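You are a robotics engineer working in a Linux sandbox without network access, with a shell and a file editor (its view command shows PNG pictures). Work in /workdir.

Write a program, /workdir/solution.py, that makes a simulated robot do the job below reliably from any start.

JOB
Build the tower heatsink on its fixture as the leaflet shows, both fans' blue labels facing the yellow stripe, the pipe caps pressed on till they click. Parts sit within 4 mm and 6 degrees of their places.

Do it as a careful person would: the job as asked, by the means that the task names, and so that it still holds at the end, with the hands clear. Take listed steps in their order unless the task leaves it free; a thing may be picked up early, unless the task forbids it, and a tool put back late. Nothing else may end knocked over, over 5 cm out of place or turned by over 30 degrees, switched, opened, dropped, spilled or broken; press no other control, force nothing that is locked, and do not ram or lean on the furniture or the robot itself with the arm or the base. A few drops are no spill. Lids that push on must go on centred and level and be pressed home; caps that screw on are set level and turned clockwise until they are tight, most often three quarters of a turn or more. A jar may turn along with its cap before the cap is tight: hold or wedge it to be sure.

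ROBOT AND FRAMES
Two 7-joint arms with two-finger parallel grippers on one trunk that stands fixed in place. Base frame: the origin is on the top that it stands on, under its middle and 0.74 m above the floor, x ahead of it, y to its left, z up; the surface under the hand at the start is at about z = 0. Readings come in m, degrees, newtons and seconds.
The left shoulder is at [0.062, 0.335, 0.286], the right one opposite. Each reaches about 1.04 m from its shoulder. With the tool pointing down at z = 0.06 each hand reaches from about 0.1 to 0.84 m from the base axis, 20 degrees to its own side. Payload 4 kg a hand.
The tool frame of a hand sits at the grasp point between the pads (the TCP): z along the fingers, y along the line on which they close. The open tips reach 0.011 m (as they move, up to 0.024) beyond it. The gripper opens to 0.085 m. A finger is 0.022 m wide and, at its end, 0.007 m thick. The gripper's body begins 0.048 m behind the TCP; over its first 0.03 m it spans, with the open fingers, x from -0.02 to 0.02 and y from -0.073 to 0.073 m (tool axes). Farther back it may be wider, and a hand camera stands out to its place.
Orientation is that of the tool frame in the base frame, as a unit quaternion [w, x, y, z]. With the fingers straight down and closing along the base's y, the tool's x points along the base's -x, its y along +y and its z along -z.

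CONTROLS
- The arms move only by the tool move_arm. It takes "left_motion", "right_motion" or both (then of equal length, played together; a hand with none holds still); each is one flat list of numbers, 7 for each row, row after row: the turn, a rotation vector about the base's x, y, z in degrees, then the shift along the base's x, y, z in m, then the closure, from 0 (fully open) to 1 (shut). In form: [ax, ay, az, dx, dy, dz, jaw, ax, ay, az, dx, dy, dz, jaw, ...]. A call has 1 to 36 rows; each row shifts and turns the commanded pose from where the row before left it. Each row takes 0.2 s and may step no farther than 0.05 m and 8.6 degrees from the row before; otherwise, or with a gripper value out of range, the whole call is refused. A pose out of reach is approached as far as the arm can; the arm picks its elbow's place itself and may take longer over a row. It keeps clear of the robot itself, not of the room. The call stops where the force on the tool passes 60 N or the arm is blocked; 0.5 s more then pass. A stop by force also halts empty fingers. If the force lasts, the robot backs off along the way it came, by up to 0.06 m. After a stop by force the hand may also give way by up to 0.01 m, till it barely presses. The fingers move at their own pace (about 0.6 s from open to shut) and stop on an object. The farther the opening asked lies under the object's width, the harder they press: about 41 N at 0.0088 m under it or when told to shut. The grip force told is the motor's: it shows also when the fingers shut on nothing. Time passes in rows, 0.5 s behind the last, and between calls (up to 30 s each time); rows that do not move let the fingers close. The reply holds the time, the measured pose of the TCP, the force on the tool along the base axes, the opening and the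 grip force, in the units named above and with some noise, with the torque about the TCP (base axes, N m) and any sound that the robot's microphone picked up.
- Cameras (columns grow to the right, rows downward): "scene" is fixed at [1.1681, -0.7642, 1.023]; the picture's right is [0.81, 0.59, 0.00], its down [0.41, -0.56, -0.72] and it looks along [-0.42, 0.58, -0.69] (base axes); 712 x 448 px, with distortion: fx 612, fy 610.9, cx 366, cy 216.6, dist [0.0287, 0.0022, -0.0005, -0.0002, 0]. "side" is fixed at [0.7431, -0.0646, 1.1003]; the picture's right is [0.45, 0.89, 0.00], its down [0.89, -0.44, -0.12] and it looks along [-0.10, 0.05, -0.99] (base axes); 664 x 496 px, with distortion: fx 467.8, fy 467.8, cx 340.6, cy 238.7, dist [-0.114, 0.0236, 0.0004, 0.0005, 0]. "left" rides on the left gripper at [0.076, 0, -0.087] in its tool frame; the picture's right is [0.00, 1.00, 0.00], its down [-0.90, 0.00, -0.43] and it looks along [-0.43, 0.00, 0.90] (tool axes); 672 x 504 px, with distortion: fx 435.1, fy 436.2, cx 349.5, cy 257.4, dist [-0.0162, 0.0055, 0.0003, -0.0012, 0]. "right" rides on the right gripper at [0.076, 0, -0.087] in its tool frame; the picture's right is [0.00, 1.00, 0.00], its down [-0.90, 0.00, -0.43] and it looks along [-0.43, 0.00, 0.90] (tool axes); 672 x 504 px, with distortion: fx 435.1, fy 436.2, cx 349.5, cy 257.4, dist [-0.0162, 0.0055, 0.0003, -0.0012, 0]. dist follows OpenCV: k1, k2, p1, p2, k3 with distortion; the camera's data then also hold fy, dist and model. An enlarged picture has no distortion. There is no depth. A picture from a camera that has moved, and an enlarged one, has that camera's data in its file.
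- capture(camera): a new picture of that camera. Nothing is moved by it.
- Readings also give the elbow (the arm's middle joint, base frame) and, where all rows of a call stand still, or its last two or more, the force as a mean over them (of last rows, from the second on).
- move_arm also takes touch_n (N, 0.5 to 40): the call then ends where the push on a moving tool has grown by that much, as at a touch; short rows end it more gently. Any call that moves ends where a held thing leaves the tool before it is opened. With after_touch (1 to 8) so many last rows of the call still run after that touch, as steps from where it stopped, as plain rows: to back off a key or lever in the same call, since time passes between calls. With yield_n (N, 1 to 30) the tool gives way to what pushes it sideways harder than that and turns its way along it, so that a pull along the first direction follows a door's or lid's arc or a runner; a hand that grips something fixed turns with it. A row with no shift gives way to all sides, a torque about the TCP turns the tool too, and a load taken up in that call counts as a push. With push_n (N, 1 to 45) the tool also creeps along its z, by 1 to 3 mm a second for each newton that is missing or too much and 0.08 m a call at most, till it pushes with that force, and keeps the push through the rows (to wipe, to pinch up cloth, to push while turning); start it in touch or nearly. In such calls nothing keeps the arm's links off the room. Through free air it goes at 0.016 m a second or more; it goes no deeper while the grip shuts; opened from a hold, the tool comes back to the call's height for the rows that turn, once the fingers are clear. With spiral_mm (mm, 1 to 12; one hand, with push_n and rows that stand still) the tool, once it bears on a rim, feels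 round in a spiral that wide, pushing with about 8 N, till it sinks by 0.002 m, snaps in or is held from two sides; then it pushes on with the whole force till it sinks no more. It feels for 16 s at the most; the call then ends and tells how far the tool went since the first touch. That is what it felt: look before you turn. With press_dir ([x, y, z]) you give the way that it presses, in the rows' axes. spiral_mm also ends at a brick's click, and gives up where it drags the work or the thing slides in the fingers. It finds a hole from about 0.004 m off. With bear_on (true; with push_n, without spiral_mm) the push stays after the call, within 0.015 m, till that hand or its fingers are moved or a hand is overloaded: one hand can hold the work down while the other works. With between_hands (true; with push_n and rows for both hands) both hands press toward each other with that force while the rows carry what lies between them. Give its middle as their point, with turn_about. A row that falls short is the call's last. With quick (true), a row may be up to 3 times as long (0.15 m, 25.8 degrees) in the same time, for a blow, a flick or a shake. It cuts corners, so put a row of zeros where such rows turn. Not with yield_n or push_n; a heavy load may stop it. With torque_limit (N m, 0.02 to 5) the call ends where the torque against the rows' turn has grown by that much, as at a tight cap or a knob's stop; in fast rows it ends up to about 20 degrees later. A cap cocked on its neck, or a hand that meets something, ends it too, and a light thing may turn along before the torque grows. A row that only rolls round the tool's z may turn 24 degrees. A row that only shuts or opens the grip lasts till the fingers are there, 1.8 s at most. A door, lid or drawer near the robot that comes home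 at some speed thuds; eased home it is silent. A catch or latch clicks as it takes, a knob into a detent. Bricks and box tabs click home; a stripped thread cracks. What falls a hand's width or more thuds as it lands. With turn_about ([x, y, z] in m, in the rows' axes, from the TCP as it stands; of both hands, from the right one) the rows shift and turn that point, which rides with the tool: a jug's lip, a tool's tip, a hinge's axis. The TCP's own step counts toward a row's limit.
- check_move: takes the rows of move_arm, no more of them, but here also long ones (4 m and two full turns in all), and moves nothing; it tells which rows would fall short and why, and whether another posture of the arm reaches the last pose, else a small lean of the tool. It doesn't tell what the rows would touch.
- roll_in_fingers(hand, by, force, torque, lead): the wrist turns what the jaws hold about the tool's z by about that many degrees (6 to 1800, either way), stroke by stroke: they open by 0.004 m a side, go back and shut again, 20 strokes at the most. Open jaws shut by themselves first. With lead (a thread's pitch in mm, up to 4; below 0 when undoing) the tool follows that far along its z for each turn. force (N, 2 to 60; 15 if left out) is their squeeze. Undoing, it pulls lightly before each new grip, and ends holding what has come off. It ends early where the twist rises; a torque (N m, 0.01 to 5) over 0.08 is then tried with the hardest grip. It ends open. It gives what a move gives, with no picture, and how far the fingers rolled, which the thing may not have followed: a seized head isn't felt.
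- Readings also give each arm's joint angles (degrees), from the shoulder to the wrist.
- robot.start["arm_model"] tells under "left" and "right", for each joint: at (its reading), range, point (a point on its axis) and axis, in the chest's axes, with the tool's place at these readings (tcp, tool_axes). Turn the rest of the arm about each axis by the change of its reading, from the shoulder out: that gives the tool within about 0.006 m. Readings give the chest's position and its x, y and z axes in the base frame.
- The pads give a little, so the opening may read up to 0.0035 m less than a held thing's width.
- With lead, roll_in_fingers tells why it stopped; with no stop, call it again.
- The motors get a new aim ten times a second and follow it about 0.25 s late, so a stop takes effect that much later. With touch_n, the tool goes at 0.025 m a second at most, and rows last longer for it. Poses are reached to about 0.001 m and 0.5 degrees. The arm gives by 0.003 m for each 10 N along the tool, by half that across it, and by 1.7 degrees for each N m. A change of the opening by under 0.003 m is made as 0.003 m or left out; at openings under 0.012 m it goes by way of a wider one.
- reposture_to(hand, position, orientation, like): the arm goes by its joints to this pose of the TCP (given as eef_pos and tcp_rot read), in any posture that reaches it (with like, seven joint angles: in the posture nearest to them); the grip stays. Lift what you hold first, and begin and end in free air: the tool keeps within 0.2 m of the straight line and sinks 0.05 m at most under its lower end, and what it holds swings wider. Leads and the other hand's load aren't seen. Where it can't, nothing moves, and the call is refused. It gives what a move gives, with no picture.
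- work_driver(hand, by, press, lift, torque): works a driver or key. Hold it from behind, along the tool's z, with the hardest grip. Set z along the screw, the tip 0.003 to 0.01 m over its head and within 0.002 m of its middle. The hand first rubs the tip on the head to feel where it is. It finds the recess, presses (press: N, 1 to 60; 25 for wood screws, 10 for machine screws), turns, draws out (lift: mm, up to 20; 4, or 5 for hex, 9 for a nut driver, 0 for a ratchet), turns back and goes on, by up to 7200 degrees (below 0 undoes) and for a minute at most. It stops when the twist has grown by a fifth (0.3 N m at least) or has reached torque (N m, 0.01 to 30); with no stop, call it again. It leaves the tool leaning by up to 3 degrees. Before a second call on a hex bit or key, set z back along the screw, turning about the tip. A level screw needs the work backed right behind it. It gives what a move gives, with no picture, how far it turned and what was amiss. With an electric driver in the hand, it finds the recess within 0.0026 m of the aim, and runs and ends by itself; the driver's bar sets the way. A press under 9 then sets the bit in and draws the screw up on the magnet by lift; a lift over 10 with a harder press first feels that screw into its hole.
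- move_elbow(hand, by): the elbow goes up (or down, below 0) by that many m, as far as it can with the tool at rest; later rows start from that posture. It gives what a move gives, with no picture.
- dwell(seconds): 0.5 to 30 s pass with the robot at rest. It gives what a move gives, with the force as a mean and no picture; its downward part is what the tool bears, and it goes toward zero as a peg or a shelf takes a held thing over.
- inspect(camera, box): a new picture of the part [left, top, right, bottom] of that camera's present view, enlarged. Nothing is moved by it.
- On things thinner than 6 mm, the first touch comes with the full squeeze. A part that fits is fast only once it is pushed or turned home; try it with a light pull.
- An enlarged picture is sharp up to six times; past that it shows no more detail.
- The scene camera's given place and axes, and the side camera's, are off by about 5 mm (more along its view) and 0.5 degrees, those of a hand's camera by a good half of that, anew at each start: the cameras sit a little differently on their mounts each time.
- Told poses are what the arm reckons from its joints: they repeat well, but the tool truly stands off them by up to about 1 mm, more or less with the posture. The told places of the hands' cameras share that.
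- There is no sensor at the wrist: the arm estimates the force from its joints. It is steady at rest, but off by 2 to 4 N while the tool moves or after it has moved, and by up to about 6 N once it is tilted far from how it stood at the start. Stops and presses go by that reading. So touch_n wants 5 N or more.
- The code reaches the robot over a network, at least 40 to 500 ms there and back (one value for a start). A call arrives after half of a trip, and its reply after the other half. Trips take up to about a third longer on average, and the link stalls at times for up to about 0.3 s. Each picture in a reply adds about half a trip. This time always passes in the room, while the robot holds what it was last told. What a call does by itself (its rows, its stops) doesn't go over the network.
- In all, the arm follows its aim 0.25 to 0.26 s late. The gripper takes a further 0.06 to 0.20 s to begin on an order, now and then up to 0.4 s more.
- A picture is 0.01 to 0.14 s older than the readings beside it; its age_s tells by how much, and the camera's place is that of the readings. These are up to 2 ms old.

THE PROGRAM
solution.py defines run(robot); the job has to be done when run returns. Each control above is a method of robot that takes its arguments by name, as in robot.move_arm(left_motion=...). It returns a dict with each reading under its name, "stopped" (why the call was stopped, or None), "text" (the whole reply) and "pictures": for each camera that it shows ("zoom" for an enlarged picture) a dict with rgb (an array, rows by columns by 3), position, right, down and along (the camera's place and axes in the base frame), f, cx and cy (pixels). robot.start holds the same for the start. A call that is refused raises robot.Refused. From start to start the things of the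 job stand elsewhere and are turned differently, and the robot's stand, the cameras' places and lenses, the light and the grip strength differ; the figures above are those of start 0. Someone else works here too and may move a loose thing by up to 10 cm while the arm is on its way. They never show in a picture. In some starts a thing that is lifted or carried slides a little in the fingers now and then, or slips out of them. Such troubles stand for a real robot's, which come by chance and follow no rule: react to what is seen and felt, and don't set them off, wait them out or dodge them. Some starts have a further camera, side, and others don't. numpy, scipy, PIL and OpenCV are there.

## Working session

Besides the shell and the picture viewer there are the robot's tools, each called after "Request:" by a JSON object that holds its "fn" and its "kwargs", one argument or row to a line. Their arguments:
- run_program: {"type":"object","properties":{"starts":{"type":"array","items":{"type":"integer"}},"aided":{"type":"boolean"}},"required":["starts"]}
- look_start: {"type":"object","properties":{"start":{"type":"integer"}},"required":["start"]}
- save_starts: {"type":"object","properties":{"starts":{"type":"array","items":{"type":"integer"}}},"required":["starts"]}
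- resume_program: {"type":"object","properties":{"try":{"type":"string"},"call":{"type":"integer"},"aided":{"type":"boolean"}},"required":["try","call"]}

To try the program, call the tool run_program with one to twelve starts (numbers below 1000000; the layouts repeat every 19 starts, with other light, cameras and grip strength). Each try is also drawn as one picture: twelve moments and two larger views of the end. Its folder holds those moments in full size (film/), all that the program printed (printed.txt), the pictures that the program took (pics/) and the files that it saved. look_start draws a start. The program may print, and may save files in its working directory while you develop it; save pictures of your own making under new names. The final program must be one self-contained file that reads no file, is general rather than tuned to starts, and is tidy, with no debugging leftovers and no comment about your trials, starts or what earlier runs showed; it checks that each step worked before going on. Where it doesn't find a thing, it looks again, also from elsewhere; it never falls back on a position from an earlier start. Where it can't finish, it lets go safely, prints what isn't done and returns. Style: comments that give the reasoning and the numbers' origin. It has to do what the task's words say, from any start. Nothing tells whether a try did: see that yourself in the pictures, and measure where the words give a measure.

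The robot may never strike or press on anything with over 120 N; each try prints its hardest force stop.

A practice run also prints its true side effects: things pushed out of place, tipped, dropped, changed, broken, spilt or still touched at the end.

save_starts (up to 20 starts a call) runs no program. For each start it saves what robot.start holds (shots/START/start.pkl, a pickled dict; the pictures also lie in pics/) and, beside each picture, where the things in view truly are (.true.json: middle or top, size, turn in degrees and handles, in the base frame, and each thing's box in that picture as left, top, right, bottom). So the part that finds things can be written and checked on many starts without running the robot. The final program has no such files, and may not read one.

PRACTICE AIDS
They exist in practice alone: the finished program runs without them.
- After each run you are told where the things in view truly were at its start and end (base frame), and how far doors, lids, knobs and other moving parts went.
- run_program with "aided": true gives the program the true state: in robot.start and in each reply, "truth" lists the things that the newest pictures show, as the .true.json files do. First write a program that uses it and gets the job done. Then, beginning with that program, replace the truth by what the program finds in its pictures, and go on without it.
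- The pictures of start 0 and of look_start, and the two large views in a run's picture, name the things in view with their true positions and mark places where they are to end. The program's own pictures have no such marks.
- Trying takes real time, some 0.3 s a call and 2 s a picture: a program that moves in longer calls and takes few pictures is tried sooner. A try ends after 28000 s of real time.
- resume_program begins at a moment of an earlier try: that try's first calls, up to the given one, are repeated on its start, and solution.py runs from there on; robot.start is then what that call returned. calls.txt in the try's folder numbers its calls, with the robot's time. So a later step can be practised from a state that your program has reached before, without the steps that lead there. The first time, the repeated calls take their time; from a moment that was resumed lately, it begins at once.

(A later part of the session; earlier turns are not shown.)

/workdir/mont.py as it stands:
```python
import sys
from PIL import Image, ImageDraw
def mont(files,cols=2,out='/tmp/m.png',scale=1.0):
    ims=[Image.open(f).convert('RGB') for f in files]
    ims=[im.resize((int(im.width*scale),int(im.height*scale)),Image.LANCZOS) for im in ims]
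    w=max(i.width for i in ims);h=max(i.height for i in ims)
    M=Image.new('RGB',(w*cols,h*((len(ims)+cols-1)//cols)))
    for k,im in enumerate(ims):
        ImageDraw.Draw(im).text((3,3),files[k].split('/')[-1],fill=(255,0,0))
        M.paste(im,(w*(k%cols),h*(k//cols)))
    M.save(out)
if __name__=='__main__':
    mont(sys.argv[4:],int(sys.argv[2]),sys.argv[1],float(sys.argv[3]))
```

Request:
{"fn": "run_program", "kwargs": {
  "starts": [119,120,121,122,123,124,125,126,127,128]
}}

```text
start 119: the program ran to its end; ended at 1682 s after 720 calls; force stops 0; side effects: none; picture: runs/081_start119/film.png
truly, at the start (base frame, m): base block middle [0.585, -0.245, 0.018], turned 90.0 degrees; spring bracket middle [0.51, -0.245, 0.021], turned 90.0 degrees; fan cradle middle [0.395, -0.24, 0.021], turned 90.0 degrees; tower fan middle [0.571, 0.315, 0.046], turned 90.0 degrees; tower fan middle [0.486, 0.315, 0.046], turned 90.0 degrees; fin pack middle [0.583, 0.155, 0.013], turned 90.0 degrees; fin pack middle [0.509, 0.155, 0.013], turned 90.0 degrees; fin pack middle [0.435, 0.154, 0.013], turned 90.0 degrees; fin pack middle [0.361, 0.154, 0.013], turned 90.0 degrees; fin pack middle [0.386, 0.314, 0.013], turned 90.0 degrees; top cover middle [0.41, -0.4, 0.015], turned 90.0 degrees; short heat pipe middle [0.52, -0.46, 0.082], turned 90.0 degrees; short heat pipe middle [0.52, -0.42, 0.082], turned 90.0 degrees; short heat pipe middle [0.52, -0.38, 0.082], turned 90.0 degrees; short heat pipe middle [0.52, -0.34, 0.082], turned 90.0 degrees; pipe cap middle [0.585, -0.46, 0.017], turned 90.0 degrees
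truly, at the end (base frame, m): base block middle [0.501, -0.05, 0.03], turned 90.0 degrees; spring bracket middle [0.501, -0.05, 0.049], turned 90.0 degrees; fan cradle middle [0.5, -0.051, 0.06], turned 90.0 degrees; tower fan middle [0.535, -0.051, 0.102], turned 89.0 degrees; tower fan middle [0.465, -0.05, 0.102], turned 89.0 degrees; fin pack middle [0.5, -0.051, 0.121], turned 89.0 degrees; fin pack middle [0.5, -0.051, 0.079], turned 90.0 degrees; fin pack middle [0.5, -0.051, 0.135], turned -91.0 degrees; fin pack middle [0.5, -0.051, 0.093], turned 90.0 degrees; fin pack middle [0.5, -0.051, 0.107], turned 90.0 degrees; top cover middle [0.5, -0.051, 0.145], turned 89.0 degrees; short heat pipe middle [0.5, -0.084, 0.098], turned 101.0 degrees; short heat pipe middle [0.5, -0.062, 0.098], turned 101.0 degrees; short heat pipe middle [0.501, -0.018, 0.098], turned 102.0 degrees; short heat pipe middle [0.5, -0.04, 0.098], turned 79.0 degrees; pipe cap middle [0.5, -0.062, 0.166], turned 90.0 degrees
Setback: dropped on purpose
Setback: the fin pack had to be set down for a better grip
Setback: the fin pack had to be set down for a better grip
Setback: dropped on purpose
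Setback: the fan had to be set down for a better grip
Setback: dropped on purpose

start 120: the program ran to its end; ended at 1898 s after 798 calls; force stops 0; side effects: none; picture: runs/081_start120/film.png
truly, at the start (base frame, m): base block middle [0.585, -0.195, 0.018], turned 90.0 degrees; spring bracket middle [0.51, -0.195, 0.021], turned 90.0 degrees; fan cradle middle [0.395, -0.19, 0.021], turned 90.0 degrees; tower fan middle [0.57, 0.35, 0.046], turned 90.0 degrees; tower fan middle [0.485, 0.35, 0.046], turned 90.0 degrees; fin pack middle [0.581, 0.19, 0.013], turned 90.0 degrees; fin pack middle [0.507, 0.19, 0.013], turned 90.0 degrees; fin pack middle [0.433, 0.19, 0.013], turned 90.0 degrees; fin pack middle [0.359, 0.19, 0.013], turned 90.0 degrees; fin pack middle [0.385, 0.35, 0.013], turned 90.0 degrees; top cover middle [0.41, -0.35, 0.015], turned 90.0 degrees; short heat pipe middle [0.52, -0.41, 0.082], turned 90.0 degrees; short heat pipe middle [0.52, -0.37, 0.082], turned 90.0 degrees; short heat pipe middle [0.52, -0.33, 0.082], turned 90.0 degrees; short heat pipe middle [0.52, -0.29, 0.082], turned 90.0 degrees; pipe cap middle [0.585, -0.41, 0.017], turned 90.0 degrees
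truly, at the end (base frame, m): base block middle [0.5, 0.0, 0.03], turned 90.0 degrees; spring bracket middle [0.5, 0.001, 0.049], turned 89.0 degrees; fan cradle middle [0.5, 0.0, 0.06], turned 90.0 degrees; tower fan middle [0.536, 0.001, 0.102], turned 90.0 degrees; tower fan middle [0.466, 0.001, 0.102], turned 89.0 degrees; fin pack middle [0.5, 0.001, 0.121], turned 90.0 degrees; fin pack middle [0.5, 0.001, 0.135], turned 90.0 degrees; fin pack middle [0.5, 0.001, 0.107], turned 90.0 degrees; fin pack middle [0.5, 0.001, 0.093], turned 90.0 degrees; fin pack middle [0.5, 0.001, 0.079], turned 90.0 degrees; top cover middle [0.5, 0.001, 0.145], turned 89.0 degrees; short heat pipe middle [0.5, -0.032, 0.098], turned 101.0 degrees; short heat pipe middle [0.5, -0.01, 0.098], turned 101.0 degrees; short heat pipe middle [0.5, 0.034, 0.098], turned 101.0 degrees; short heat pipe middle [0.5, 0.012, 0.098], turned 101.0 degrees; pipe cap middle [0.5, 0.034, 0.166], turned 90.0 degrees
Setback: dropped on purpose
Setback: dropped on purpose
Setback: dropped on purpose
FAILED 18 no loose pipe cap was found that could be taken

start 121: the program ran to its end; ended at 1576 s after 688 calls; force stops 0; side effects: none; picture: runs/081_start121/film.png
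truly, at the start (base frame, m): base block middle [0.635, -0.195, 0.018], turned 90.0 degrees; spring bracket middle [0.56, -0.195, 0.021], turned 90.0 degrees; fan cradle middle [0.445, -0.19, 0.021], turned 90.0 degrees; tower fan middle [0.62, 0.362, 0.046], turned 89.0 degrees; tower fan middle [0.535, 0.363, 0.046], turned 89.0 degrees; fin pack middle [0.629, 0.202, 0.013], turned 89.0 degrees; fin pack middle [0.555, 0.203, 0.013], turned 89.0 degrees; fin pack middle [0.481, 0.204, 0.013], turned 89.0 degrees; fin pack middle [0.407, 0.205, 0.013], turned 89.0 degrees; fin pack middle [0.435, 0.365, 0.013], turned 89.0 degrees; top cover middle [0.46, -0.35, 0.015], turned 90.0 degrees; short heat pipe middle [0.57, -0.41, 0.082], turned 90.0 degrees; short heat pipe middle [0.57, -0.37, 0.082], turned 90.0 degrees; short heat pipe middle [0.57, -0.33, 0.082], turned 90.0 degrees; short heat pipe middle [0.57, -0.29, 0.082], turned 90.0 degrees; pipe cap middle [0.635, -0.41, 0.017], turned 90.0 degrees
truly, at the end (base frame, m): base block middle [0.55, 0.0, 0.03], turned 90.0 degrees; spring bracket middle [0.551, 0.001, 0.049], turned -90.0 degrees; fan cradle middle [0.55, 0.001, 0.06], turned 90.0 degrees; tower fan middle [0.586, 0.0, 0.102], turned 91.0 degrees; tower fan middle [0.515, 0.0, 0.102], turned 90.0 degrees; fin pack middle [0.55, 0.001, 0.135], turned 90.0 degrees; fin pack middle [0.55, 0.001, 0.121], turned 90.0 degrees; fin pack middle [0.55, 0.001, 0.107], turned 90.0 degrees; fin pack middle [0.55, 0.001, 0.093], turned 90.0 degrees; fin pack middle [0.55, 0.0, 0.079], turned 90.0 degrees; top cover middle [0.55, 0.001, 0.145], turned 90.0 degrees; short heat pipe middle [0.55, 0.011, 0.098], turned 101.0 degrees; short heat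 pipe middle [0.551, -0.011, 0.098], turned 79.0 degrees; short heat pipe middle [0.551, 0.033, 0.098], turned 104.0 degrees; short heat pipe middle [0.55, -0.033, 0.098], turned 79.0 degrees; pipe cap middle [0.551, -0.011, 0.166], turned 89.0 degrees
Setback: dropped on purpose
Setback: the right arm was held up (out of reach)
Setback: the right arm was held up (out of reach)
Setback: the right arm was held up (out of reach)
Setback: the right arm was held up (out of reach)
Setback: the right arm was held up (out of reach)
Setback: the spring bracket had to be set down for a better grip
Setback: dropped on purpose
Setback: the fan had to be set down for a better grip
Setback: dropped on purpose

start 122: the program ran to its end; ended at 1778 s after 685 calls; force stops 0; side effects: none; picture: runs/081_start122/film.png
truly, at the start (base frame, m): base block middle [0.585, -0.245, 0.018], turned 90.0 degrees; spring bracket middle [0.51, -0.245, 0.021], turned 90.0 degrees; fan cradle middle [0.395, -0.24, 0.021], turned 90.0 degrees; tower fan middle [0.57, 0.31, 0.046], turned 90.0 degrees; tower fan middle [0.485, 0.31, 0.046], turned 90.0 degrees; fin pack middle [0.581, 0.15, 0.013], turned 90.0 degrees; fin pack middle [0.507, 0.15, 0.013], turned 90.0 degrees; fin pack middle [0.433, 0.15, 0.013], turned 90.0 degrees; fin pack middle [0.359, 0.149, 0.013], turned 90.0 degrees; fin pack middle [0.385, 0.31, 0.013], turned 90.0 degrees; top cover middle [0.41, -0.4, 0.015], turned 90.0 degrees; short heat pipe middle [0.52, -0.46, 0.082], turned 90.0 degrees; short heat pipe middle [0.52, -0.42, 0.082], turned 90.0 degrees; short heat pipe middle [0.52, -0.38, 0.082], turned 90.0 degrees; short heat pipe middle [0.52, -0.34, 0.082], turned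 90.0 degrees; pipe cap middle [0.585, -0.46, 0.017], turned 90.0 degrees
truly, at the end (base frame, m): base block middle [0.5, -0.05, 0.03], turned 90.0 degrees; spring bracket middle [0.501, -0.051, 0.049], turned 90.0 degrees; fan cradle middle [0.5, -0.051, 0.06], turned 90.0 degrees; tower fan middle [0.536, -0.051, 0.102], turned 90.0 degrees; tower fan middle [0.465, -0.051, 0.102], turned 90.0 degrees; fin pack middle [0.5, -0.051, 0.079], turned 90.0 degrees; fin pack middle [0.5, -0.051, 0.135], turned 90.0 degrees; fin pack middle [0.5, -0.051, 0.121], turned 90.0 degrees; fin pack middle [0.5, -0.051, 0.107], turned 90.0 degrees; fin pack middle [0.5, -0.051, 0.093], turned 90.0 degrees; top cover middle [0.5, -0.051, 0.145], turned 90.0 degrees; short heat pipe middle [0.5, -0.061, 0.098], turned 102.0 degrees; short heat pipe middle [0.5, -0.04, 0.098], turned 101.0 degrees; short heat pipe middle [0.501, -0.017, 0.098], turned 101.0 degrees; short heat pipe middle [0.501, -0.084, 0.098], turned 101.0 degrees; pipe cap middle [0.5, -0.061, 0.166], turned 90.0 degrees
Setback: dropped on purpose
Setback: dropped on purpose
Setback: the left arm was held up (out of reach)
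Setback: the fan had to be set down for a better grip
Setback: the fan had to be set down for a better grip
Setback: dropped on purpose

start 123: the program ran to its end; ended at 960 s after 351 calls; force stops 0; side effects: none; picture: runs/081_start123/film.png
truly, at the start (base frame, m): base block middle [0.585, -0.195, 0.018], turned 90.0 degrees; spring bracket middle [0.51, -0.195, 0.021], turned 90.0 degrees; fan cradle middle [0.395, -0.19, 0.021], turned 90.0 degrees; tower fan middle [0.57, 0.35, 0.046], turned 90.0 degrees; tower fan middle [0.485, 0.35, 0.046], turned 90.0 degrees; fin pack middle [0.581, 0.19, 0.013], turned 90.0 degrees; fin pack middle [0.507, 0.19, 0.013], turned 90.0 degrees; fin pack middle [0.433, 0.19, 0.013], turned 90.0 degrees; fin pack middle [0.359, 0.19, 0.013], turned 90.0 degrees; fin pack middle [0.385, 0.35, 0.013], turned 90.0 degrees; top cover middle [0.41, -0.35, 0.015], turned 90.0 degrees; short heat pipe middle [0.52, -0.41, 0.082], turned 90.0 degrees; short heat pipe middle [0.52, -0.37, 0.082], turned 90.0 degrees; short heat pipe middle [0.52, -0.33, 0.082], turned 90.0 degrees; short heat pipe middle [0.52, -0.29, 0.082], turned 90.0 degrees; pipe cap middle [0.585, -0.41, 0.017], turned 90.0 degrees
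truly, at the end (base frame, m): base block middle [0.501, 0.0, 0.03], turned 90.0 degrees; spring bracket middle [0.51, -0.195, 0.021], turned 90.0 degrees; fan cradle middle [0.399, -0.193, 0.021], turned 96.0 degrees; tower fan middle [0.57, 0.35, 0.046], turned 90.0 degrees; tower fan middle [0.485, 0.35, 0.046], turned 90.0 degrees; fin pack middle [0.581, 0.19, 0.013], turned 90.0 degrees; fin pack middle [0.507, 0.19, 0.013], turned 90.0 degrees; fin pack middle [0.433, 0.19, 0.013], turned 90.0 degrees; fin pack middle [0.359, 0.19, 0.013], turned 90.0 degrees; fin pack middle [0.385, 0.35, 0.013], turned 90.0 degrees; top cover middle [0.41, -0.35, 0.015], turned 90.0 degrees; short heat pipe middle [0.501, 0.011, 0.098], turned 90.0 degrees; short heat pipe middle [0.501, -0.011, 0.098], turned 90.0 degrees; short heat pipe middle [0.501, 0.033, 0.098], turned 90.0 degrees; short heat pipe middle [0.444, -0.159, 0.01], turned 1.0 degrees; pipe cap middle [0.585, -0.41, 0.017], turned 90.0 degrees
Setback: dropped on purpose
Setback: the right hand met something on its way down
Setback: the right hand met something on its way down
Setback: the right hand met something on its way down
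Setback: the right arm was held up (out of reach)
Setback: the right arm was held up (out of reach)
Setback: the right arm was held up (out of reach)
Setback: the right arm was held up (out of reach)
FAILED 4 no loose heat pipe was found that could be taken

start 124: the program ran to its end; ended at 1324 s after 590 calls; force stops 0; side effects: none; picture: runs/081_start124/film.png
truly, at the start (base frame, m): base block middle [0.585, -0.195, 0.018], turned 90.0 degrees; spring bracket middle [0.51, -0.195, 0.021], turned 90.0 degrees; fan cradle middle [0.395, -0.19, 0.021], turned 90.0 degrees; tower fan middle [0.57, 0.35, 0.046], turned 90.0 degrees; tower fan middle [0.485, 0.35, 0.046], turned 90.0 degrees; fin pack middle [0.581, 0.19, 0.013], turned 90.0 degrees; fin pack middle [0.507, 0.19, 0.013], turned 90.0 degrees; fin pack middle [0.433, 0.19, 0.013], turned 90.0 degrees; fin pack middle [0.359, 0.19, 0.013], turned 90.0 degrees; fin pack middle [0.385, 0.35, 0.013], turned 90.0 degrees; top cover middle [0.41, -0.35, 0.015], turned 90.0 degrees; short heat pipe middle [0.52, -0.41, 0.082], turned 90.0 degrees; short heat pipe middle [0.52, -0.37, 0.082], turned 90.0 degrees; short heat pipe middle [0.52, -0.33, 0.082], turned 90.0 degrees; short heat pipe middle [0.52, -0.29, 0.082], turned 90.0 degrees; pipe cap middle [0.585, -0.41, 0.017], turned 90.0 degrees
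truly, at the end (base frame, m): base block middle [0.5, 0.0, 0.03], turned 90.0 degrees; spring bracket middle [0.501, 0.001, 0.049], turned 90.0 degrees; fan cradle middle [0.5, 0.0, 0.06], turned 90.0 degrees; tower fan middle [0.535, 0.0, 0.102], turned 91.0 degrees; tower fan middle [0.465, 0.0, 0.102], turned 91.0 degrees; fin pack middle [0.5, 0.0, 0.121], turned 91.0 degrees; fin pack middle [0.5, 0.0, 0.093], turned 90.0 degrees; fin pack middle [0.5, 0.0, 0.135], turned 91.0 degrees; fin pack middle [0.5, 0.0, 0.079], turned 90.0 degrees; fin pack middle [0.5, 0.0, 0.107], turned 90.0 degrees; top cover middle [0.5, 0.0, 0.145], turned 91.0 degrees; short heat pipe middle [0.5, -0.011, 0.098], turned 101.0 degrees; short heat pipe middle [0.5, -0.033, 0.098], turned 101.0 degrees; short heat pipe middle [0.5, 0.033, 0.098], turned 101.0 degrees; short heat pipe middle [0.5, 0.011, 0.098], turned 11.0 degrees; pipe cap middle [0.5, -0.033, 0.166], turned 90.0 degrees
Setback: dropped on purpose
Setback: dropped on purpose
Setback: dropped on purpose

start 125: the program ran to its end; ended at 1566 s after 590 calls; force stops 0; side effects: none; picture: runs/081_start125/film.png
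truly, at the start (base frame, m): base block middle [0.585, -0.195, 0.018], turned 90.0 degrees; spring bracket middle [0.51, -0.195, 0.021], turned 90.0 degrees; fan cradle middle [0.395, -0.19, 0.021], turned 90.0 degrees; tower fan middle [0.57, 0.35, 0.046], turned 90.0 degrees; tower fan middle [0.485, 0.35, 0.046], turned 90.0 degrees; fin pack middle [0.581, 0.19, 0.013], turned 90.0 degrees; fin pack middle [0.507, 0.19, 0.013], turned 90.0 degrees; fin pack middle [0.433, 0.19, 0.013], turned 90.0 degrees; fin pack middle [0.359, 0.19, 0.013], turned 90.0 degrees; fin pack middle [0.385, 0.35, 0.013], turned 90.0 degrees; top cover middle [0.41, -0.35, 0.015], turned 90.0 degrees; short heat pipe middle [0.52, -0.41, 0.082], turned 90.0 degrees; short heat pipe middle [0.52, -0.37, 0.082], turned 90.0 degrees; short heat pipe middle [0.52, -0.33, 0.082], turned 90.0 degrees; short heat pipe middle [0.52, -0.29, 0.082], turned 90.0 degrees; pipe cap middle [0.585, -0.41, 0.017], turned 90.0 degrees
truly, at the end (base frame, m): base block middle [0.5, 0.0, 0.03], turned 90.0 degrees; spring bracket middle [0.501, 0.0, 0.049], turned 90.0 degrees; fan cradle middle [0.5, -0.001, 0.06], turned 90.0 degrees; tower fan middle [0.57, 0.351, 0.046], turned 90.0 degrees; tower fan middle [0.485, 0.351, 0.046], turned 90.0 degrees; fin pack middle [0.5, -0.001, 0.093], turned 90.0 degrees; fin pack middle [0.509, 0.084, 0.048], turned 90.0 degrees; fin pack middle [0.501, -0.002, 0.107], turned 90.0 degrees; fin pack middle [0.501, -0.001, 0.121], turned 90.0 degrees; fin pack middle [0.5, -0.001, 0.079], turned 90.0 degrees; top cover middle [0.41, -0.35, 0.015], turned 90.0 degrees; short heat pipe middle [0.5, -0.012, 0.098], turned 101.0 degrees; short heat pipe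 middle [0.5, -0.034, 0.098], turned 101.0 degrees; short heat pipe middle [0.5, 0.032, 0.098], turned 101.0 degrees; short heat pipe middle [0.5, 0.01, 0.098], turned 101.0 degrees; pipe cap middle [0.585, -0.41, 0.017], turned 90.0 degrees
Setback: dropped on purpose
Setback: dropped on purpose
FAILED 11 no loose fin pack was found that could be taken

start 126: the program ran to its end; ended at 2424 s after 990 calls; force stops 0; side effects: none; picture: runs/081_start126/film.png
truly, at the start (base frame, m): base block middle [0.635, -0.195, 0.018], turned 90.0 degrees; spring bracket middle [0.56, -0.195, 0.021], turned 90.0 degrees; fan cradle middle [0.445, -0.19, 0.021], turned 90.0 degrees; tower fan middle [0.62, 0.35, 0.046], turned 90.0 degrees; tower fan middle [0.535, 0.35, 0.046], turned 90.0 degrees; fin pack middle [0.631, 0.19, 0.013], turned 90.0 degrees; fin pack middle [0.557, 0.19, 0.013], turned 90.0 degrees; fin pack middle [0.483, 0.19, 0.013], turned 90.0 degrees; fin pack middle [0.409, 0.19, 0.013], turned 90.0 degrees; fin pack middle [0.435, 0.35, 0.013], turned 90.0 degrees; top cover middle [0.46, -0.35, 0.015], turned 90.0 degrees; short heat pipe middle [0.57, -0.41, 0.082], turned 90.0 degrees; short heat pipe middle [0.57, -0.37, 0.082], turned 90.0 degrees; short heat pipe middle [0.57, -0.33, 0.082], turned 90.0 degrees; short heat pipe middle [0.57, -0.29, 0.082], turned 90.0 degrees; pipe cap middle [0.635, -0.41, 0.017], turned 90.0 degrees
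truly, at the end (base frame, m): base block middle [0.551, 0.0, 0.03], turned 90.0 degrees; spring bracket middle [0.55, -0.001, 0.049], turned 90.0 degrees; fan cradle middle [0.551, 0.0, 0.06], turned 90.0 degrees; tower fan middle [0.586, 0.001, 0.102], turned 90.0 degrees; tower fan middle [0.516, 0.001, 0.102], turned 90.0 degrees; fin pack middle [0.551, 0.0, 0.135], turned 90.0 degrees; fin pack middle [0.551, 0.0, 0.079], turned 90.0 degrees; fin pack middle [0.551, 0.0, 0.121], turned 90.0 degrees; fin pack middle [0.551, 0.0, 0.107], turned 90.0 degrees; fin pack middle [0.551, 0.0, 0.093], turned 90.0 degrees; top cover middle [0.551, 0.0, 0.145], turned 90.0 degrees; short heat pipe middle [0.551, -0.011, 0.098], turned 101.0 degrees; short heat pipe middle [0.551, -0.033, 0.098], turned 101.0 degrees; short heat pipe middle [0.551, 0.033, 0.098], turned 101.0 degrees; short heat pipe middle [0.551, 0.011, 0.098], turned 101.0 degrees; pipe cap middle [0.55, 0.033, 0.166], turned 90.0 degrees
Setback: dropped on purpose
Setback: the fin pack had to be set down for a better grip
Setback: dropped on purpose
Setback: the fan had to be set down for a better grip
Setback: dropped on purpose
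Setback: the pipe cap would not go down to its seat
Setback: the pipe cap would not go down to its seat
Setback: the pipe cap would not go down to its seat
Setback: the pipe cap would not go down to its seat
Setback: the pipe cap would not go down to its seat
Setback: the pipe cap would not go down to its seat
Setback: the pipe cap would not go down to its seat
Setback: the pipe cap would not go down to its seat
FAILED 17 the pipe cap could not be put in

start 127: the program ran to its end; ended at 1509 s after 625 calls; force stops 0; side effects: none; picture: runs/081_start127/film.png
truly, at the start (base frame, m): base block middle [0.585, -0.245, 0.018], turned 90.0 degrees; spring bracket middle [0.51, -0.245, 0.021], turned 90.0 degrees; fan cradle middle [0.395, -0.24, 0.021], turned 90.0 degrees; tower fan middle [0.57, 0.3, 0.046], turned 90.0 degrees; tower fan middle [0.485, 0.3, 0.046], turned 90.0 degrees; fin pack middle [0.581, 0.14, 0.013], turned 90.0 degrees; fin pack middle [0.507, 0.14, 0.013], turned 90.0 degrees; fin pack middle [0.433, 0.14, 0.013], turned 90.0 degrees; fin pack middle [0.359, 0.14, 0.013], turned 90.0 degrees; fin pack middle [0.385, 0.3, 0.013], turned 90.0 degrees; top cover middle [0.41, -0.4, 0.015], turned 90.0 degrees; short heat pipe middle [0.52, -0.46, 0.082], turned 90.0 degrees; short heat pipe middle [0.52, -0.42, 0.082], turned 90.0 degrees; short heat pipe middle [0.52, -0.38, 0.082], turned 90.0 degrees; short heat pipe middle [0.52, -0.34, 0.082], turned 90.0 degrees; pipe cap middle [0.585, -0.46, 0.017], turned 90.0 degrees
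truly, at the end (base frame, m): base block middle [0.501, -0.05, 0.03], turned 90.0 degrees; spring bracket middle [0.501, -0.05, 0.049], turned 90.0 degrees; fan cradle middle [0.5, -0.05, 0.06], turned 90.0 degrees; tower fan middle [0.915, 0.217, -0.727], turned 100.0 degrees; tower fan middle [0.465, -0.051, 0.102], turned 90.0 degrees; fin pack middle [0.5, -0.05, 0.121], turned 90.0 degrees; fin pack middle [0.5, -0.05, 0.107], turned 90.0 degrees; fin pack middle [0.5, -0.05, 0.093], turned 90.0 degrees; fin pack middle [0.5, -0.05, 0.135], turned 90.0 degrees; fin pack middle [0.5, -0.05, 0.079], turned 90.0 degrees; top cover middle [0.41, -0.4, 0.015], turned 90.0 degrees; short heat pipe middle [0.5, -0.061, 0.098], turned 101.0 degrees; short heat pipe middle [0.5, -0.083, 0.098], turned 101.0 degrees; short heat pipe middle [0.5, -0.017, 0.098], turned 79.0 degrees; short heat pipe middle [0.5, -0.039, 0.098], turned 101.0 degrees; pipe cap middle [0.585, -0.46, 0.017], turned 90.0 degrees
Setback: dropped on purpose
Setback: dropped on purpose
Setback: dropped on purpose
FAILED 13 no loose fan was found that could be taken

start 128: the program ran to its end; ended at 1701 s after 679 calls; force stops 0; side effects: none; picture: runs/081_start128/film.png
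truly, at the start (base frame, m): base block middle [0.585, -0.195, 0.018], turned 90.0 degrees; spring bracket middle [0.51, -0.195, 0.021], turned 90.0 degrees; fan cradle middle [0.395, -0.19, 0.021], turned 90.0 degrees; tower fan middle [0.57, 0.35, 0.046], turned 90.0 degrees; tower fan middle [0.485, 0.35, 0.046], turned 90.0 degrees; fin pack middle [0.581, 0.19, 0.013], turned 90.0 degrees; fin pack middle [0.507, 0.19, 0.013], turned 90.0 degrees; fin pack middle [0.433, 0.19, 0.013], turned 90.0 degrees; fin pack middle [0.359, 0.19, 0.013], turned 90.0 degrees; fin pack middle [0.385, 0.35, 0.013], turned 90.0 degrees; top cover middle [0.41, -0.35, 0.015], turned 90.0 degrees; short heat pipe middle [0.52, -0.41, 0.082], turned 90.0 degrees; short heat pipe middle [0.52, -0.37, 0.082], turned 90.0 degrees; short heat pipe middle [0.52, -0.33, 0.082], turned 90.0 degrees; short heat pipe middle [0.52, -0.29, 0.082], turned 90.0 degrees; pipe cap middle [0.585, -0.41, 0.017], turned 90.0 degrees
truly, at the end (base frame, m): base block middle [0.501, 0.001, 0.03], turned 90.0 degrees; spring bracket middle [0.501, 0.001, 0.049], turned 90.0 degrees; fan cradle middle [0.5, 0.0, 0.06], turned 90.0 degrees; tower fan middle [0.535, 0.0, 0.102], turned 90.0 degrees; tower fan middle [0.465, 0.001, 0.102], turned 90.0 degrees; fin pack middle [0.5, 0.0, 0.135], turned 89.0 degrees; fin pack middle [0.5, 0.0, 0.079], turned 90.0 degrees; fin pack middle [0.5, 0.0, 0.121], turned 89.0 degrees; fin pack middle [0.5, 0.0, 0.093], turned 90.0 degrees; fin pack middle [0.5, 0.0, 0.107], turned 90.0 degrees; top cover middle [0.5, 0.0, 0.145], turned 89.0 degrees; short heat pipe middle [0.499, -0.033, 0.098], turned 102.0 degrees; short heat pipe middle [0.5, -0.011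, 0.098], turned 102.0 degrees; short heat pipe middle [0.5, 0.033, 0.098], turned 101.0 degrees; short heat pipe middle [0.5, 0.011, 0.098], turned 102.0 degrees; pipe cap middle [0.5, 0.033, 0.166], turned 90.0 degrees
Setback: dropped on purpose
Setback: the fin pack had to be set down for a better grip
Setback: dropped on purpose
Setback: dropped on purpose
```

```bash
cd /workdir; for s in 120 123 125 126; do echo "=== $s"; grep -v "      mv" runs/081_start$s/log.txt | grep -v "survey\|sift\|press\|on cap" | tac | sed '/DROP/q' | tac | cut -c1-150 | head -22; done; cd runs; python3 ../mont.py /tmp/m.png 2 1 081_start120/film/11*.png 081_start123/film/11*.png 081_start125/film/11*.png 081_start126/film/11*.png
```

```text
=== 120
DROP pipe cap 0.74 from [ 584.8 -370.3   27. ] at [499.7  11.3 212.9] 
TROUBLE dropped on purpose [499.7  11.3 212.9 127.6 126.8  -0.2]
seated pipe cap [1.  4.2 0.  0.  0.  0. ] q 0.12/0.10 #117
seated pipe cap [ 4. -3.  0.  0.  0.  0.] q 0.30/0.10 #118
seated pipe cap [1.3 3.6 0.  0.  0.  0. ] q 0.15/0.00 #119
askew pipe cap True [622.1 134.9  13.8  -0.    0.   -0.4] 3 [624.6 137.1   5.4  11.3  -0.7  -0.4] q 0.34/0.16 #129
close pipe cap [ 584.8 -330.1   27.     0.     0.     0. ] q 1.00/1.00 #131
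close pipe cap [ 584.7 -330.1   27.     0.     0.     0. ] q 1.00/1.00 #132
held pipe cap [ 0.  -0.1 -0.7  0.1  0.3  0. ] q 1.00/1.00 #133
entry False 5.6 [1.1 1.3 0.2]
seat True 1.0 [ 0.4 -1.7  2.2] [0.7 1.2 1.  0.3 0.1 0.2]
seated pipe cap [0.2 0.8 0.  0.  0.  0. ] q 1.00/1.00 #134
---- pipe cap [0, -11, 0] 1279.3
close pipe cap [ 584.6 -290.1   27.     0.     0.     0. ] q 1.00/1.00 #135
close pipe cap [ 585.  -290.4   27.     0.     0.     0. ] q 1.00/1.00 #136
held pipe cap [ 0.1 -0.1 -0.1  0.   0.4 -0. ] q 1.00/1.00 #137
entry False 6.0 [ 1.4 -0.1  2. ]
seat True 0.5 [ 0.5 -1.8 -0.3] [0.3 0.6 0.5 0.1 0.1 0.3]
seated pipe cap [0.3 0.6 0.  0.  0.  0. ] q 1.00/1.00 #138
---- pipe cap [0, -33, 0] 1343.9
askew pipe cap True [ 622.5 -364.7   13.8   -0.    -0.     1. ] 3 [ 623.6 -366.     5.4   -0.2  -27.2 -177.4] q 0.34/0.18 #159
askew pipe cap True [ 622.4 -410.3   13.8    0.     0.    -0.7] 3 [ 623.8 -413.3    6.    15.    -0.8    0.1] q 0.45/0.21 #162
=== 123
DROP heat pipe 0.13 from [ 519.5 -290.3  158. ] at [ 485.  -121.   335.2]  thud
TROUBLE dropped on purpose [ 485.  -121.   335.2 -127.4 -127.    -0.2]
askew heat pipe True [ 445.1 -164.6   10.     0.     0.     1.5] 3 [ 443.5 -160.2    8.9    1.     0.     0.8] q 0.71/0.49 #30
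not reached [ 443.6 -138.1   94.6  119.2  120.4  -14.7] [ 443.2 -138.4   29.8  119.   120.6  -14.6]
not reached [ 442.  -157.    95.8  125.8  128.3   -0.5] [ 443.5 -160.6   27.9 -126.  -127.6   -1.1]
not reached [ 441.9 -160.8   90.9 -127.9  125.7    0.9] [ 443.5 -160.6   27.9 -127.6  126.     1.1]
not reached [ 442.7 -205.9   93.1 -126.2 -127.7   -1.3] [ 444.1 -205.5   27.1 -126.  -127.6   -1.1]
close heat pipe [ 443.3 -160.2    8.9    1.     0.     0.5] q 0.41/0.46 #31
close heat pipe [ 519.4 -410.3  158.     0.     0.     0. ] q 0.98/1.00 #33
close heat pipe [ 519.3 -410.2  158.     0.     0.     0. ] q 0.93/1.00 #34
held heat pipe [ 0.  -0.2  1.5  0.   0.  -0. ] q 1.00/1.00 #35
entry False 8.3 [1.2 0.2 3.2]
seat True -1.1 [1.7 0.3 3.8] [ 0.2 -0.1 -1.1  0.2  0.   0. ]
seated heat pipe [0.2 0.5 0.  0.  0.  0. ] q 1.00/1.00 #36
---- heat pipe [0, -11, 0] 416.6
close heat pipe [ 519.4 -370.   158.     0.     0.     0. ] q 0.96/0.89 #37
close heat pipe [ 519.3 -370.3  158.     0.     0.     0. ] q 0.93/1.00 #38
held heat pipe [-0.  -0.1  0.  -0.  -0.2  0. ] q 0.97/1.00 #39
entry False 7.7 [0.3 0.3 1.1]
seat True -0.8 [-0.4 -1.3  1.9] [ 0.2  0.3 -0.8 -0.2 -0.   0. ]
seated heat pipe [0.2 0.6 0.  0.  0.  0. ] q 0.93/0.89 #40
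---- heat pipe [0, -33, 0] 458.9
=== 125
DROP fin pack 0.76 from [359.7 191.3  19.5] at [501.9  44.2 208.3] 
TROUBLE dropped on purpose [ 501.9   44.2  208.3  115.9 -114.5   22.6]
seated fin pack [ 0.3 -0.8  0.4 -0.  -0.   0. ] q 1.00/1.00 #70
seated fin pack [ 0.4 -0.9  0.6 -0.1  0.   0. ] q 1.00/1.00 #71
---- fin pack [0, 0, 56] 794.2
askew fin pack True [549.3  43.1  50.    0.   -0.    2.1] 3 [562.9  28.1  18.1  -0.3   1.5   0.3] q 0.56/0.23 #85
askew fin pack True [295.7 153.3  50.   -0.   -0.  177.4] 3 [ 313.   167.2    9.     5.5    5.2 -179.5] q 0.36/0.00 #88
askew fin pack True [547.7  49.1  62.1   0.   -0.    2.1] 3 [560.9  35.5  46.7   0.    1.6   0.3] q 0.45/0.20 #91
askew fin pack True [496.   92.6  61.9   0.   -0.  178. ] 3 [495.5  99.9  68.3   0.7   1.4 178.6] q 0.24/0.04 #94
askew fin pack True [619.5 139.   50.    0.   -0.    0.2] 3 [624.4 152.4  44.4  -0.5  -0.    0.3] q 0.34/0.20 #105
askew fin pack True [619.4 170.5  50.   -0.   -0.    0.2] 3 [624.1 168.2   7.6   3.3   0.4   0.2] q 0.37/0.18 #108
askew fin pack True [441.3  -2.   62.    0.   -0.    0. ] 3 [441.9 -11.4  82.3  -0.    1.    0.2] q 0.54/0.41 #121
askew fin pack True [613.5 125.1  49.9  -0.   -0.    0.2] 3 [623.5 151.2  45.4   1.4   0.9   0.4] q 0.35/0.27 #124
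askew fin pack True [613.3 165.4  50.1  -0.   -0.    0.2] 3 [623.6 168.8  47.1   1.6  -0.1   0.4] q 0.33/0.20 #127
askew fin pack True [502.2 -62.5  62.   -0.   -0.   90.2] 3 [510.8 -69.1  60.2   4.1   3.8  90. ] q 0.46/0.19 #130
askew fin pack True [436.8  17.2  50.    0.    0.    0.2] 3 [459.6   0.1  57.8  -0.4  -0.6   0.3] q 0.67/0.54 #141
askew fin pack True [435.5  -0.4  62.1  -0.   -0.    0.3] 3 [458.    8.8  80.5   2.   -1.7   0.3] q 0.43/0.22 #144
askew fin pack True [601.6 174.3  50.   -0.   -0.    0.1] 3 [610.1 168.2   8.1   3.   -0.5   0.1] q 0.41/0.00 #147
askew fin pack True [435.5  14.7  62.1   0.    0.    0.3] 3 [458.   -8.1  80.3  -3.2   0.9  -0.1] q 0.51/0.42 #150
askew fin pack True [610.7 206.8  50.   -0.   -0.   -0.2] 3 [623.2 193.1  44.4  -1.3   1.1   0.5] q 0.29/0.20 #158
askew fin pack True [556.5 383.3  50.   -0.   -0.    0.4] 3 [563.1 355.5  50.6  -0.9  -1.6   0.4] q 0.39/0.20 #161
askew fin pack True [494.  -80.7  50.   -0.   -0.   89.7] 3 [486.9 -56.6  30.1   0.2   2.   90.4] q 0.41/0.19 #174
=== 126
DROP pipe cap 0.75 from [ 635.8 -370.6   27. ] at [551.8  12.  212.7] 
TROUBLE dropped on purpose [551.8  12.  212.7 126.9 127.3  -0.4]
seated pipe cap [-0.6  3.5 -0.   0.   0.   0. ] q 0.28/0.00 #129
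seated pipe cap [ 4.2 -3.3 -0.   0.   0.   0. ] q 0.42/0.20 #130
seated pipe cap [-1.7  4.2 -0.   0.   0.   0. ] q 0.40/0.20 #131
askew pipe cap True [674.1 136.1  13.8   0.    0.   -1.6] 3 [673.8 136.2   4.5   0.  -29.5 176.3] q 0.35/0.13 #140
close pipe cap [ 636.2 -290.3   27.     0.     0.     0. ] q 1.00/1.00 #142
close pipe cap [ 635.9 -290.4   27.     0.     0.     0. ] q 1.00/1.00 #143
held pipe cap [ 0.   0.1 -0.3  0.   0.3  0. ] q 1.00/1.00 #144
entry False 6.4 [-0.1 -1.1 -0.8]
seat True 1.1 [ 0.3 -1.5  0. ] [ 0.8  0.7  1.1 -0.   0.2  0.1]
seated pipe cap [-0.1 -0.4 -0.   0.   0.   0. ] q 1.00/1.00 #145
---- pipe cap [0, -11, 0] 1598.8
close pipe cap [ 636.2 -330.3   27.     0.     0.     0. ] q 1.00/1.00 #146
close pipe cap [ 635.9 -330.5   27.     0.     0.     0. ] q 1.00/1.00 #147
held pipe cap [ 0.1  0.1  0.9 -0.   0.2 -0. ] q 1.00/1.00 #148
entry True 11.7 [-0.3 -0.7  0.5]
seat True 11.7 [-0.3 -0.7  0.5] [ 0.4  0.5 11.7  0.2 -0.  -0.5]
held pipe cap [ 0.  0. -0. -0.  0.  0.] q 1.00/1.00 #149
entry True 11.8 [-0.8 -0.7  0.1]
seat True 11.8 [-0.8 -0.7  0.1] [-0.1 -0.4 11.8 -0.1 -0.2 -0. ]
held pipe cap [ 0.  0. -0.  0. -0. -0.] q 1.00/1.00 #150
```

View /tmp/m.png

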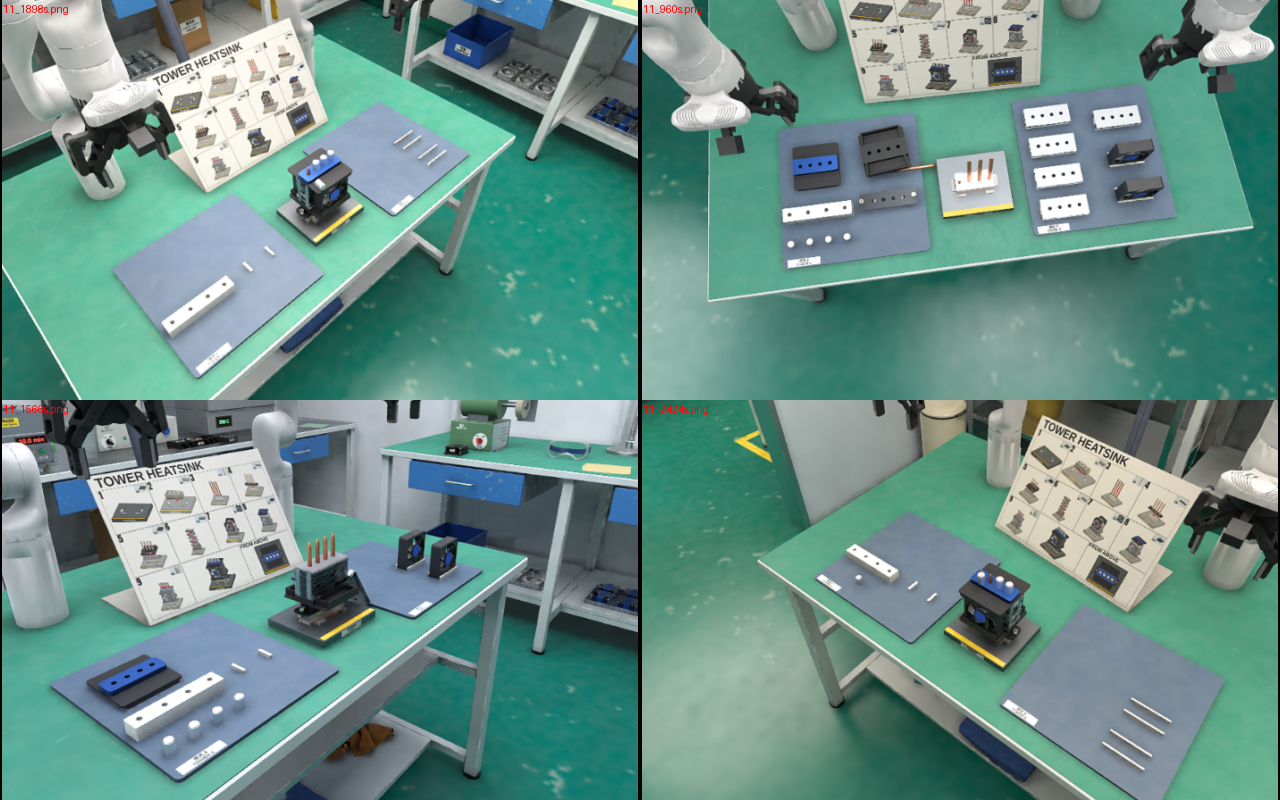

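```bash
cd /workdir && grep -v "      mv" runs/081_start123/log.txt | grep -v "survey" | sed -n '/---- heat pipe \[0, -33/,$p' | cut -c1-150 | head -40; cd runs; python3 ../mont.py /tmp/m.png 3 0.7 081_start123/o030_askew.jpg 081_start123/o031_close.jpg 081_start126/o145_seated.jpg
```

```text
---- heat pipe [0, -33, 0] 458.9
askew heat pipe False [500.6 -29.7 158.    0.    0.    0. ] 3 [500.3 -12.2 173.8   0.    0.    0. ] q 0.88/0.83 #44
sift heat pipe [4. 4.] [501.1 -41.2 170.    0.    0.    0. ] [500.3 -18.8 153.4   0.    0.    0. ] q 1.00/1.00 #45
askew heat pipe False [501.1 -41.2 170.    0.    0.    0. ] 3 [500.1 -20.1 176.1   0.    0.    0. ] q 0.46/0.29 #48
sift heat pipe [4. 4.] [563.3   5.1 158.    0.    0.    0. ] [563.4  -3.8 176.4   0.    0.    0. ] q 0.51/0.33 #50
sift heat pipe [4. 4.] [563.5 -77.9 158.    0.    0.    0. ] [563.4 -59.7 169.    0.    0.    0. ] q 0.44/0.29 #51
sift heat pipe [ 4. 76.] [ 443.9 -129.9   10.     0.     0.     3. ] [ 433.5 -128.   -22.2    1.8  -62.2 -154.6] q 0.63/0.59 #52
sift heat pipe [4. 4.] [563.2  -0.9 170.    0.    0.    0. ] [563.4  -5.3 179.5   0.    0.    0. ] q 0.55/0.38 #53
sift heat pipe [4. 4.] [563.5 -72.8 170.    0.    0.    0. ] [563.4 -49.3 169.7   0.    0.    0. ] q 0.44/0.21 #54
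askew heat pipe True [ 443.9 -129.9   10.     0.     0.     3. ] 3 [ 443.1 -160.7   10.4   -0.    -0.2    0.8] q 0.50/0.36 #57
askew heat pipe False [563.2  -0.9 170.    0.    0.    0. ] 3 [562.7  -0.8 190.7   0.    0.    0. ] q 0.42/0.31 #60
askew heat pipe False [563.3   5.1 158.    0.    0.    0. ] 3 [563.   15.7 151.8   0.    0.    0. ] q 0.41/0.25 #63
sift heat pipe [ 4. 76.] [ 462.5 -134.    10.     0.     0.   160.5] [ 447.4 -174.5   -4.    15.8   -2.4  -19.5] q 0.85/1.00 #68
sift heat pipe [4. 4.] [563.7  77.8 170.    0.    0.    0. ] [563.3  53.  182.5   0.    0.    0. ] q 0.25/0.06 #69
sift heat pipe [4. 4.] [563.6  23.6 170.    0.    0.    0. ] [563.5  29.5 184.2   0.    0.    0. ] q 0.51/0.44 #70
askew heat pipe True [ 462.5 -134.    10.     0.     0.   160.5] 3 [ 436.9 -147.6   -2.6   37.5   -6.2  -19.9] q 0.23/0.18 #73
askew heat pipe False [563.6  23.6 170.    0.    0.    0. ] 3 [563.8  21.4 156.9   0.    0.    0. ] q 0.31/0.12 #76
askew heat pipe False [494.5  54.2 158.    0.    0.    0. ] 3 [500.6  40.  179.3   0.    0.    0. ] q 0.58/0.40 #80
sift heat pipe [ 4. 76.] [566.4 -59.9  10.    0.    0.    0. ] [555.  -37.5  45.8  -9.3   0.1  -3.3] q 0.52/0.30 #81
sift heat pipe [ 4. 76.] [566.4  18.1  10.    0.    0.    0. ] [560.9   1.1  28.8   0.1  22.1 174. ] q 0.68/0.88 #82
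sift heat pipe [ 4. 76.] [562.2 -54.5  22.    0.    0.    0. ] [553.  -36.9  44.8   1.9   0.1  -2.2] q 0.69/0.83 #83
sift heat pipe [ 4. 76.] [562.2  21.5  22.    0.    0.    0. ] [552.2  16.4  47.6   0.    5.7 178.9] q 0.69/1.00 #84
sift heat pipe [4. 4.] [493.9  56.2 170.    0.    0.    0. ] [498.4  40.2 150.    0.    0.    0. ] q 1.00/1.00 #85
askew heat pipe False [493.9  56.2 170.    0.    0.    0. ] 3 [499.7  39.5 188.3   0.    0.    0. ] q 0.59/0.42 #88
askew heat pipe True [562.2  21.5  22.    0.    0.    0. ] 3 [561.   -1.9  17.5   1.5  -0.   -0.1] q 0.70/0.52 #91
close heat pipe [561.1  -1.9  17.5   1.5  -0.   -0.1] q 0.49/0.87 #92
touched at pick [ 562.   -46.6   42.2 -126.5 -126.5   -1.4] [ 561.   -47.4   35.3 -126.6 -126.4   -1.7]
close heat pipe [561.1  -1.9  17.5   1.5  -0.   -0.1] q 0.28/0.47 #93
askew heat pipe True [566.4  18.1  10.    0.    0.    0. ] 3 [ 564.1    0.5   19.3   -0.    -3.3 -179.6] q 0.65/0.47 #96
close heat pipe [ 564.1    0.5   19.3   -0.    -3.3 -179.9] q 0.28/0.49 #97
askew heat pipe True [562.2 -54.5  22.    0.    0.    0. ] 3 [560.9  -1.8  17.    1.   -0.   -0.1] q 0.66/0.58 #100
close heat pipe [560.8  -1.8  17.    1.   -0.    0.1] q 0.34/0.63 #101
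FAILED no loose heat pipe was found that could be taken
```

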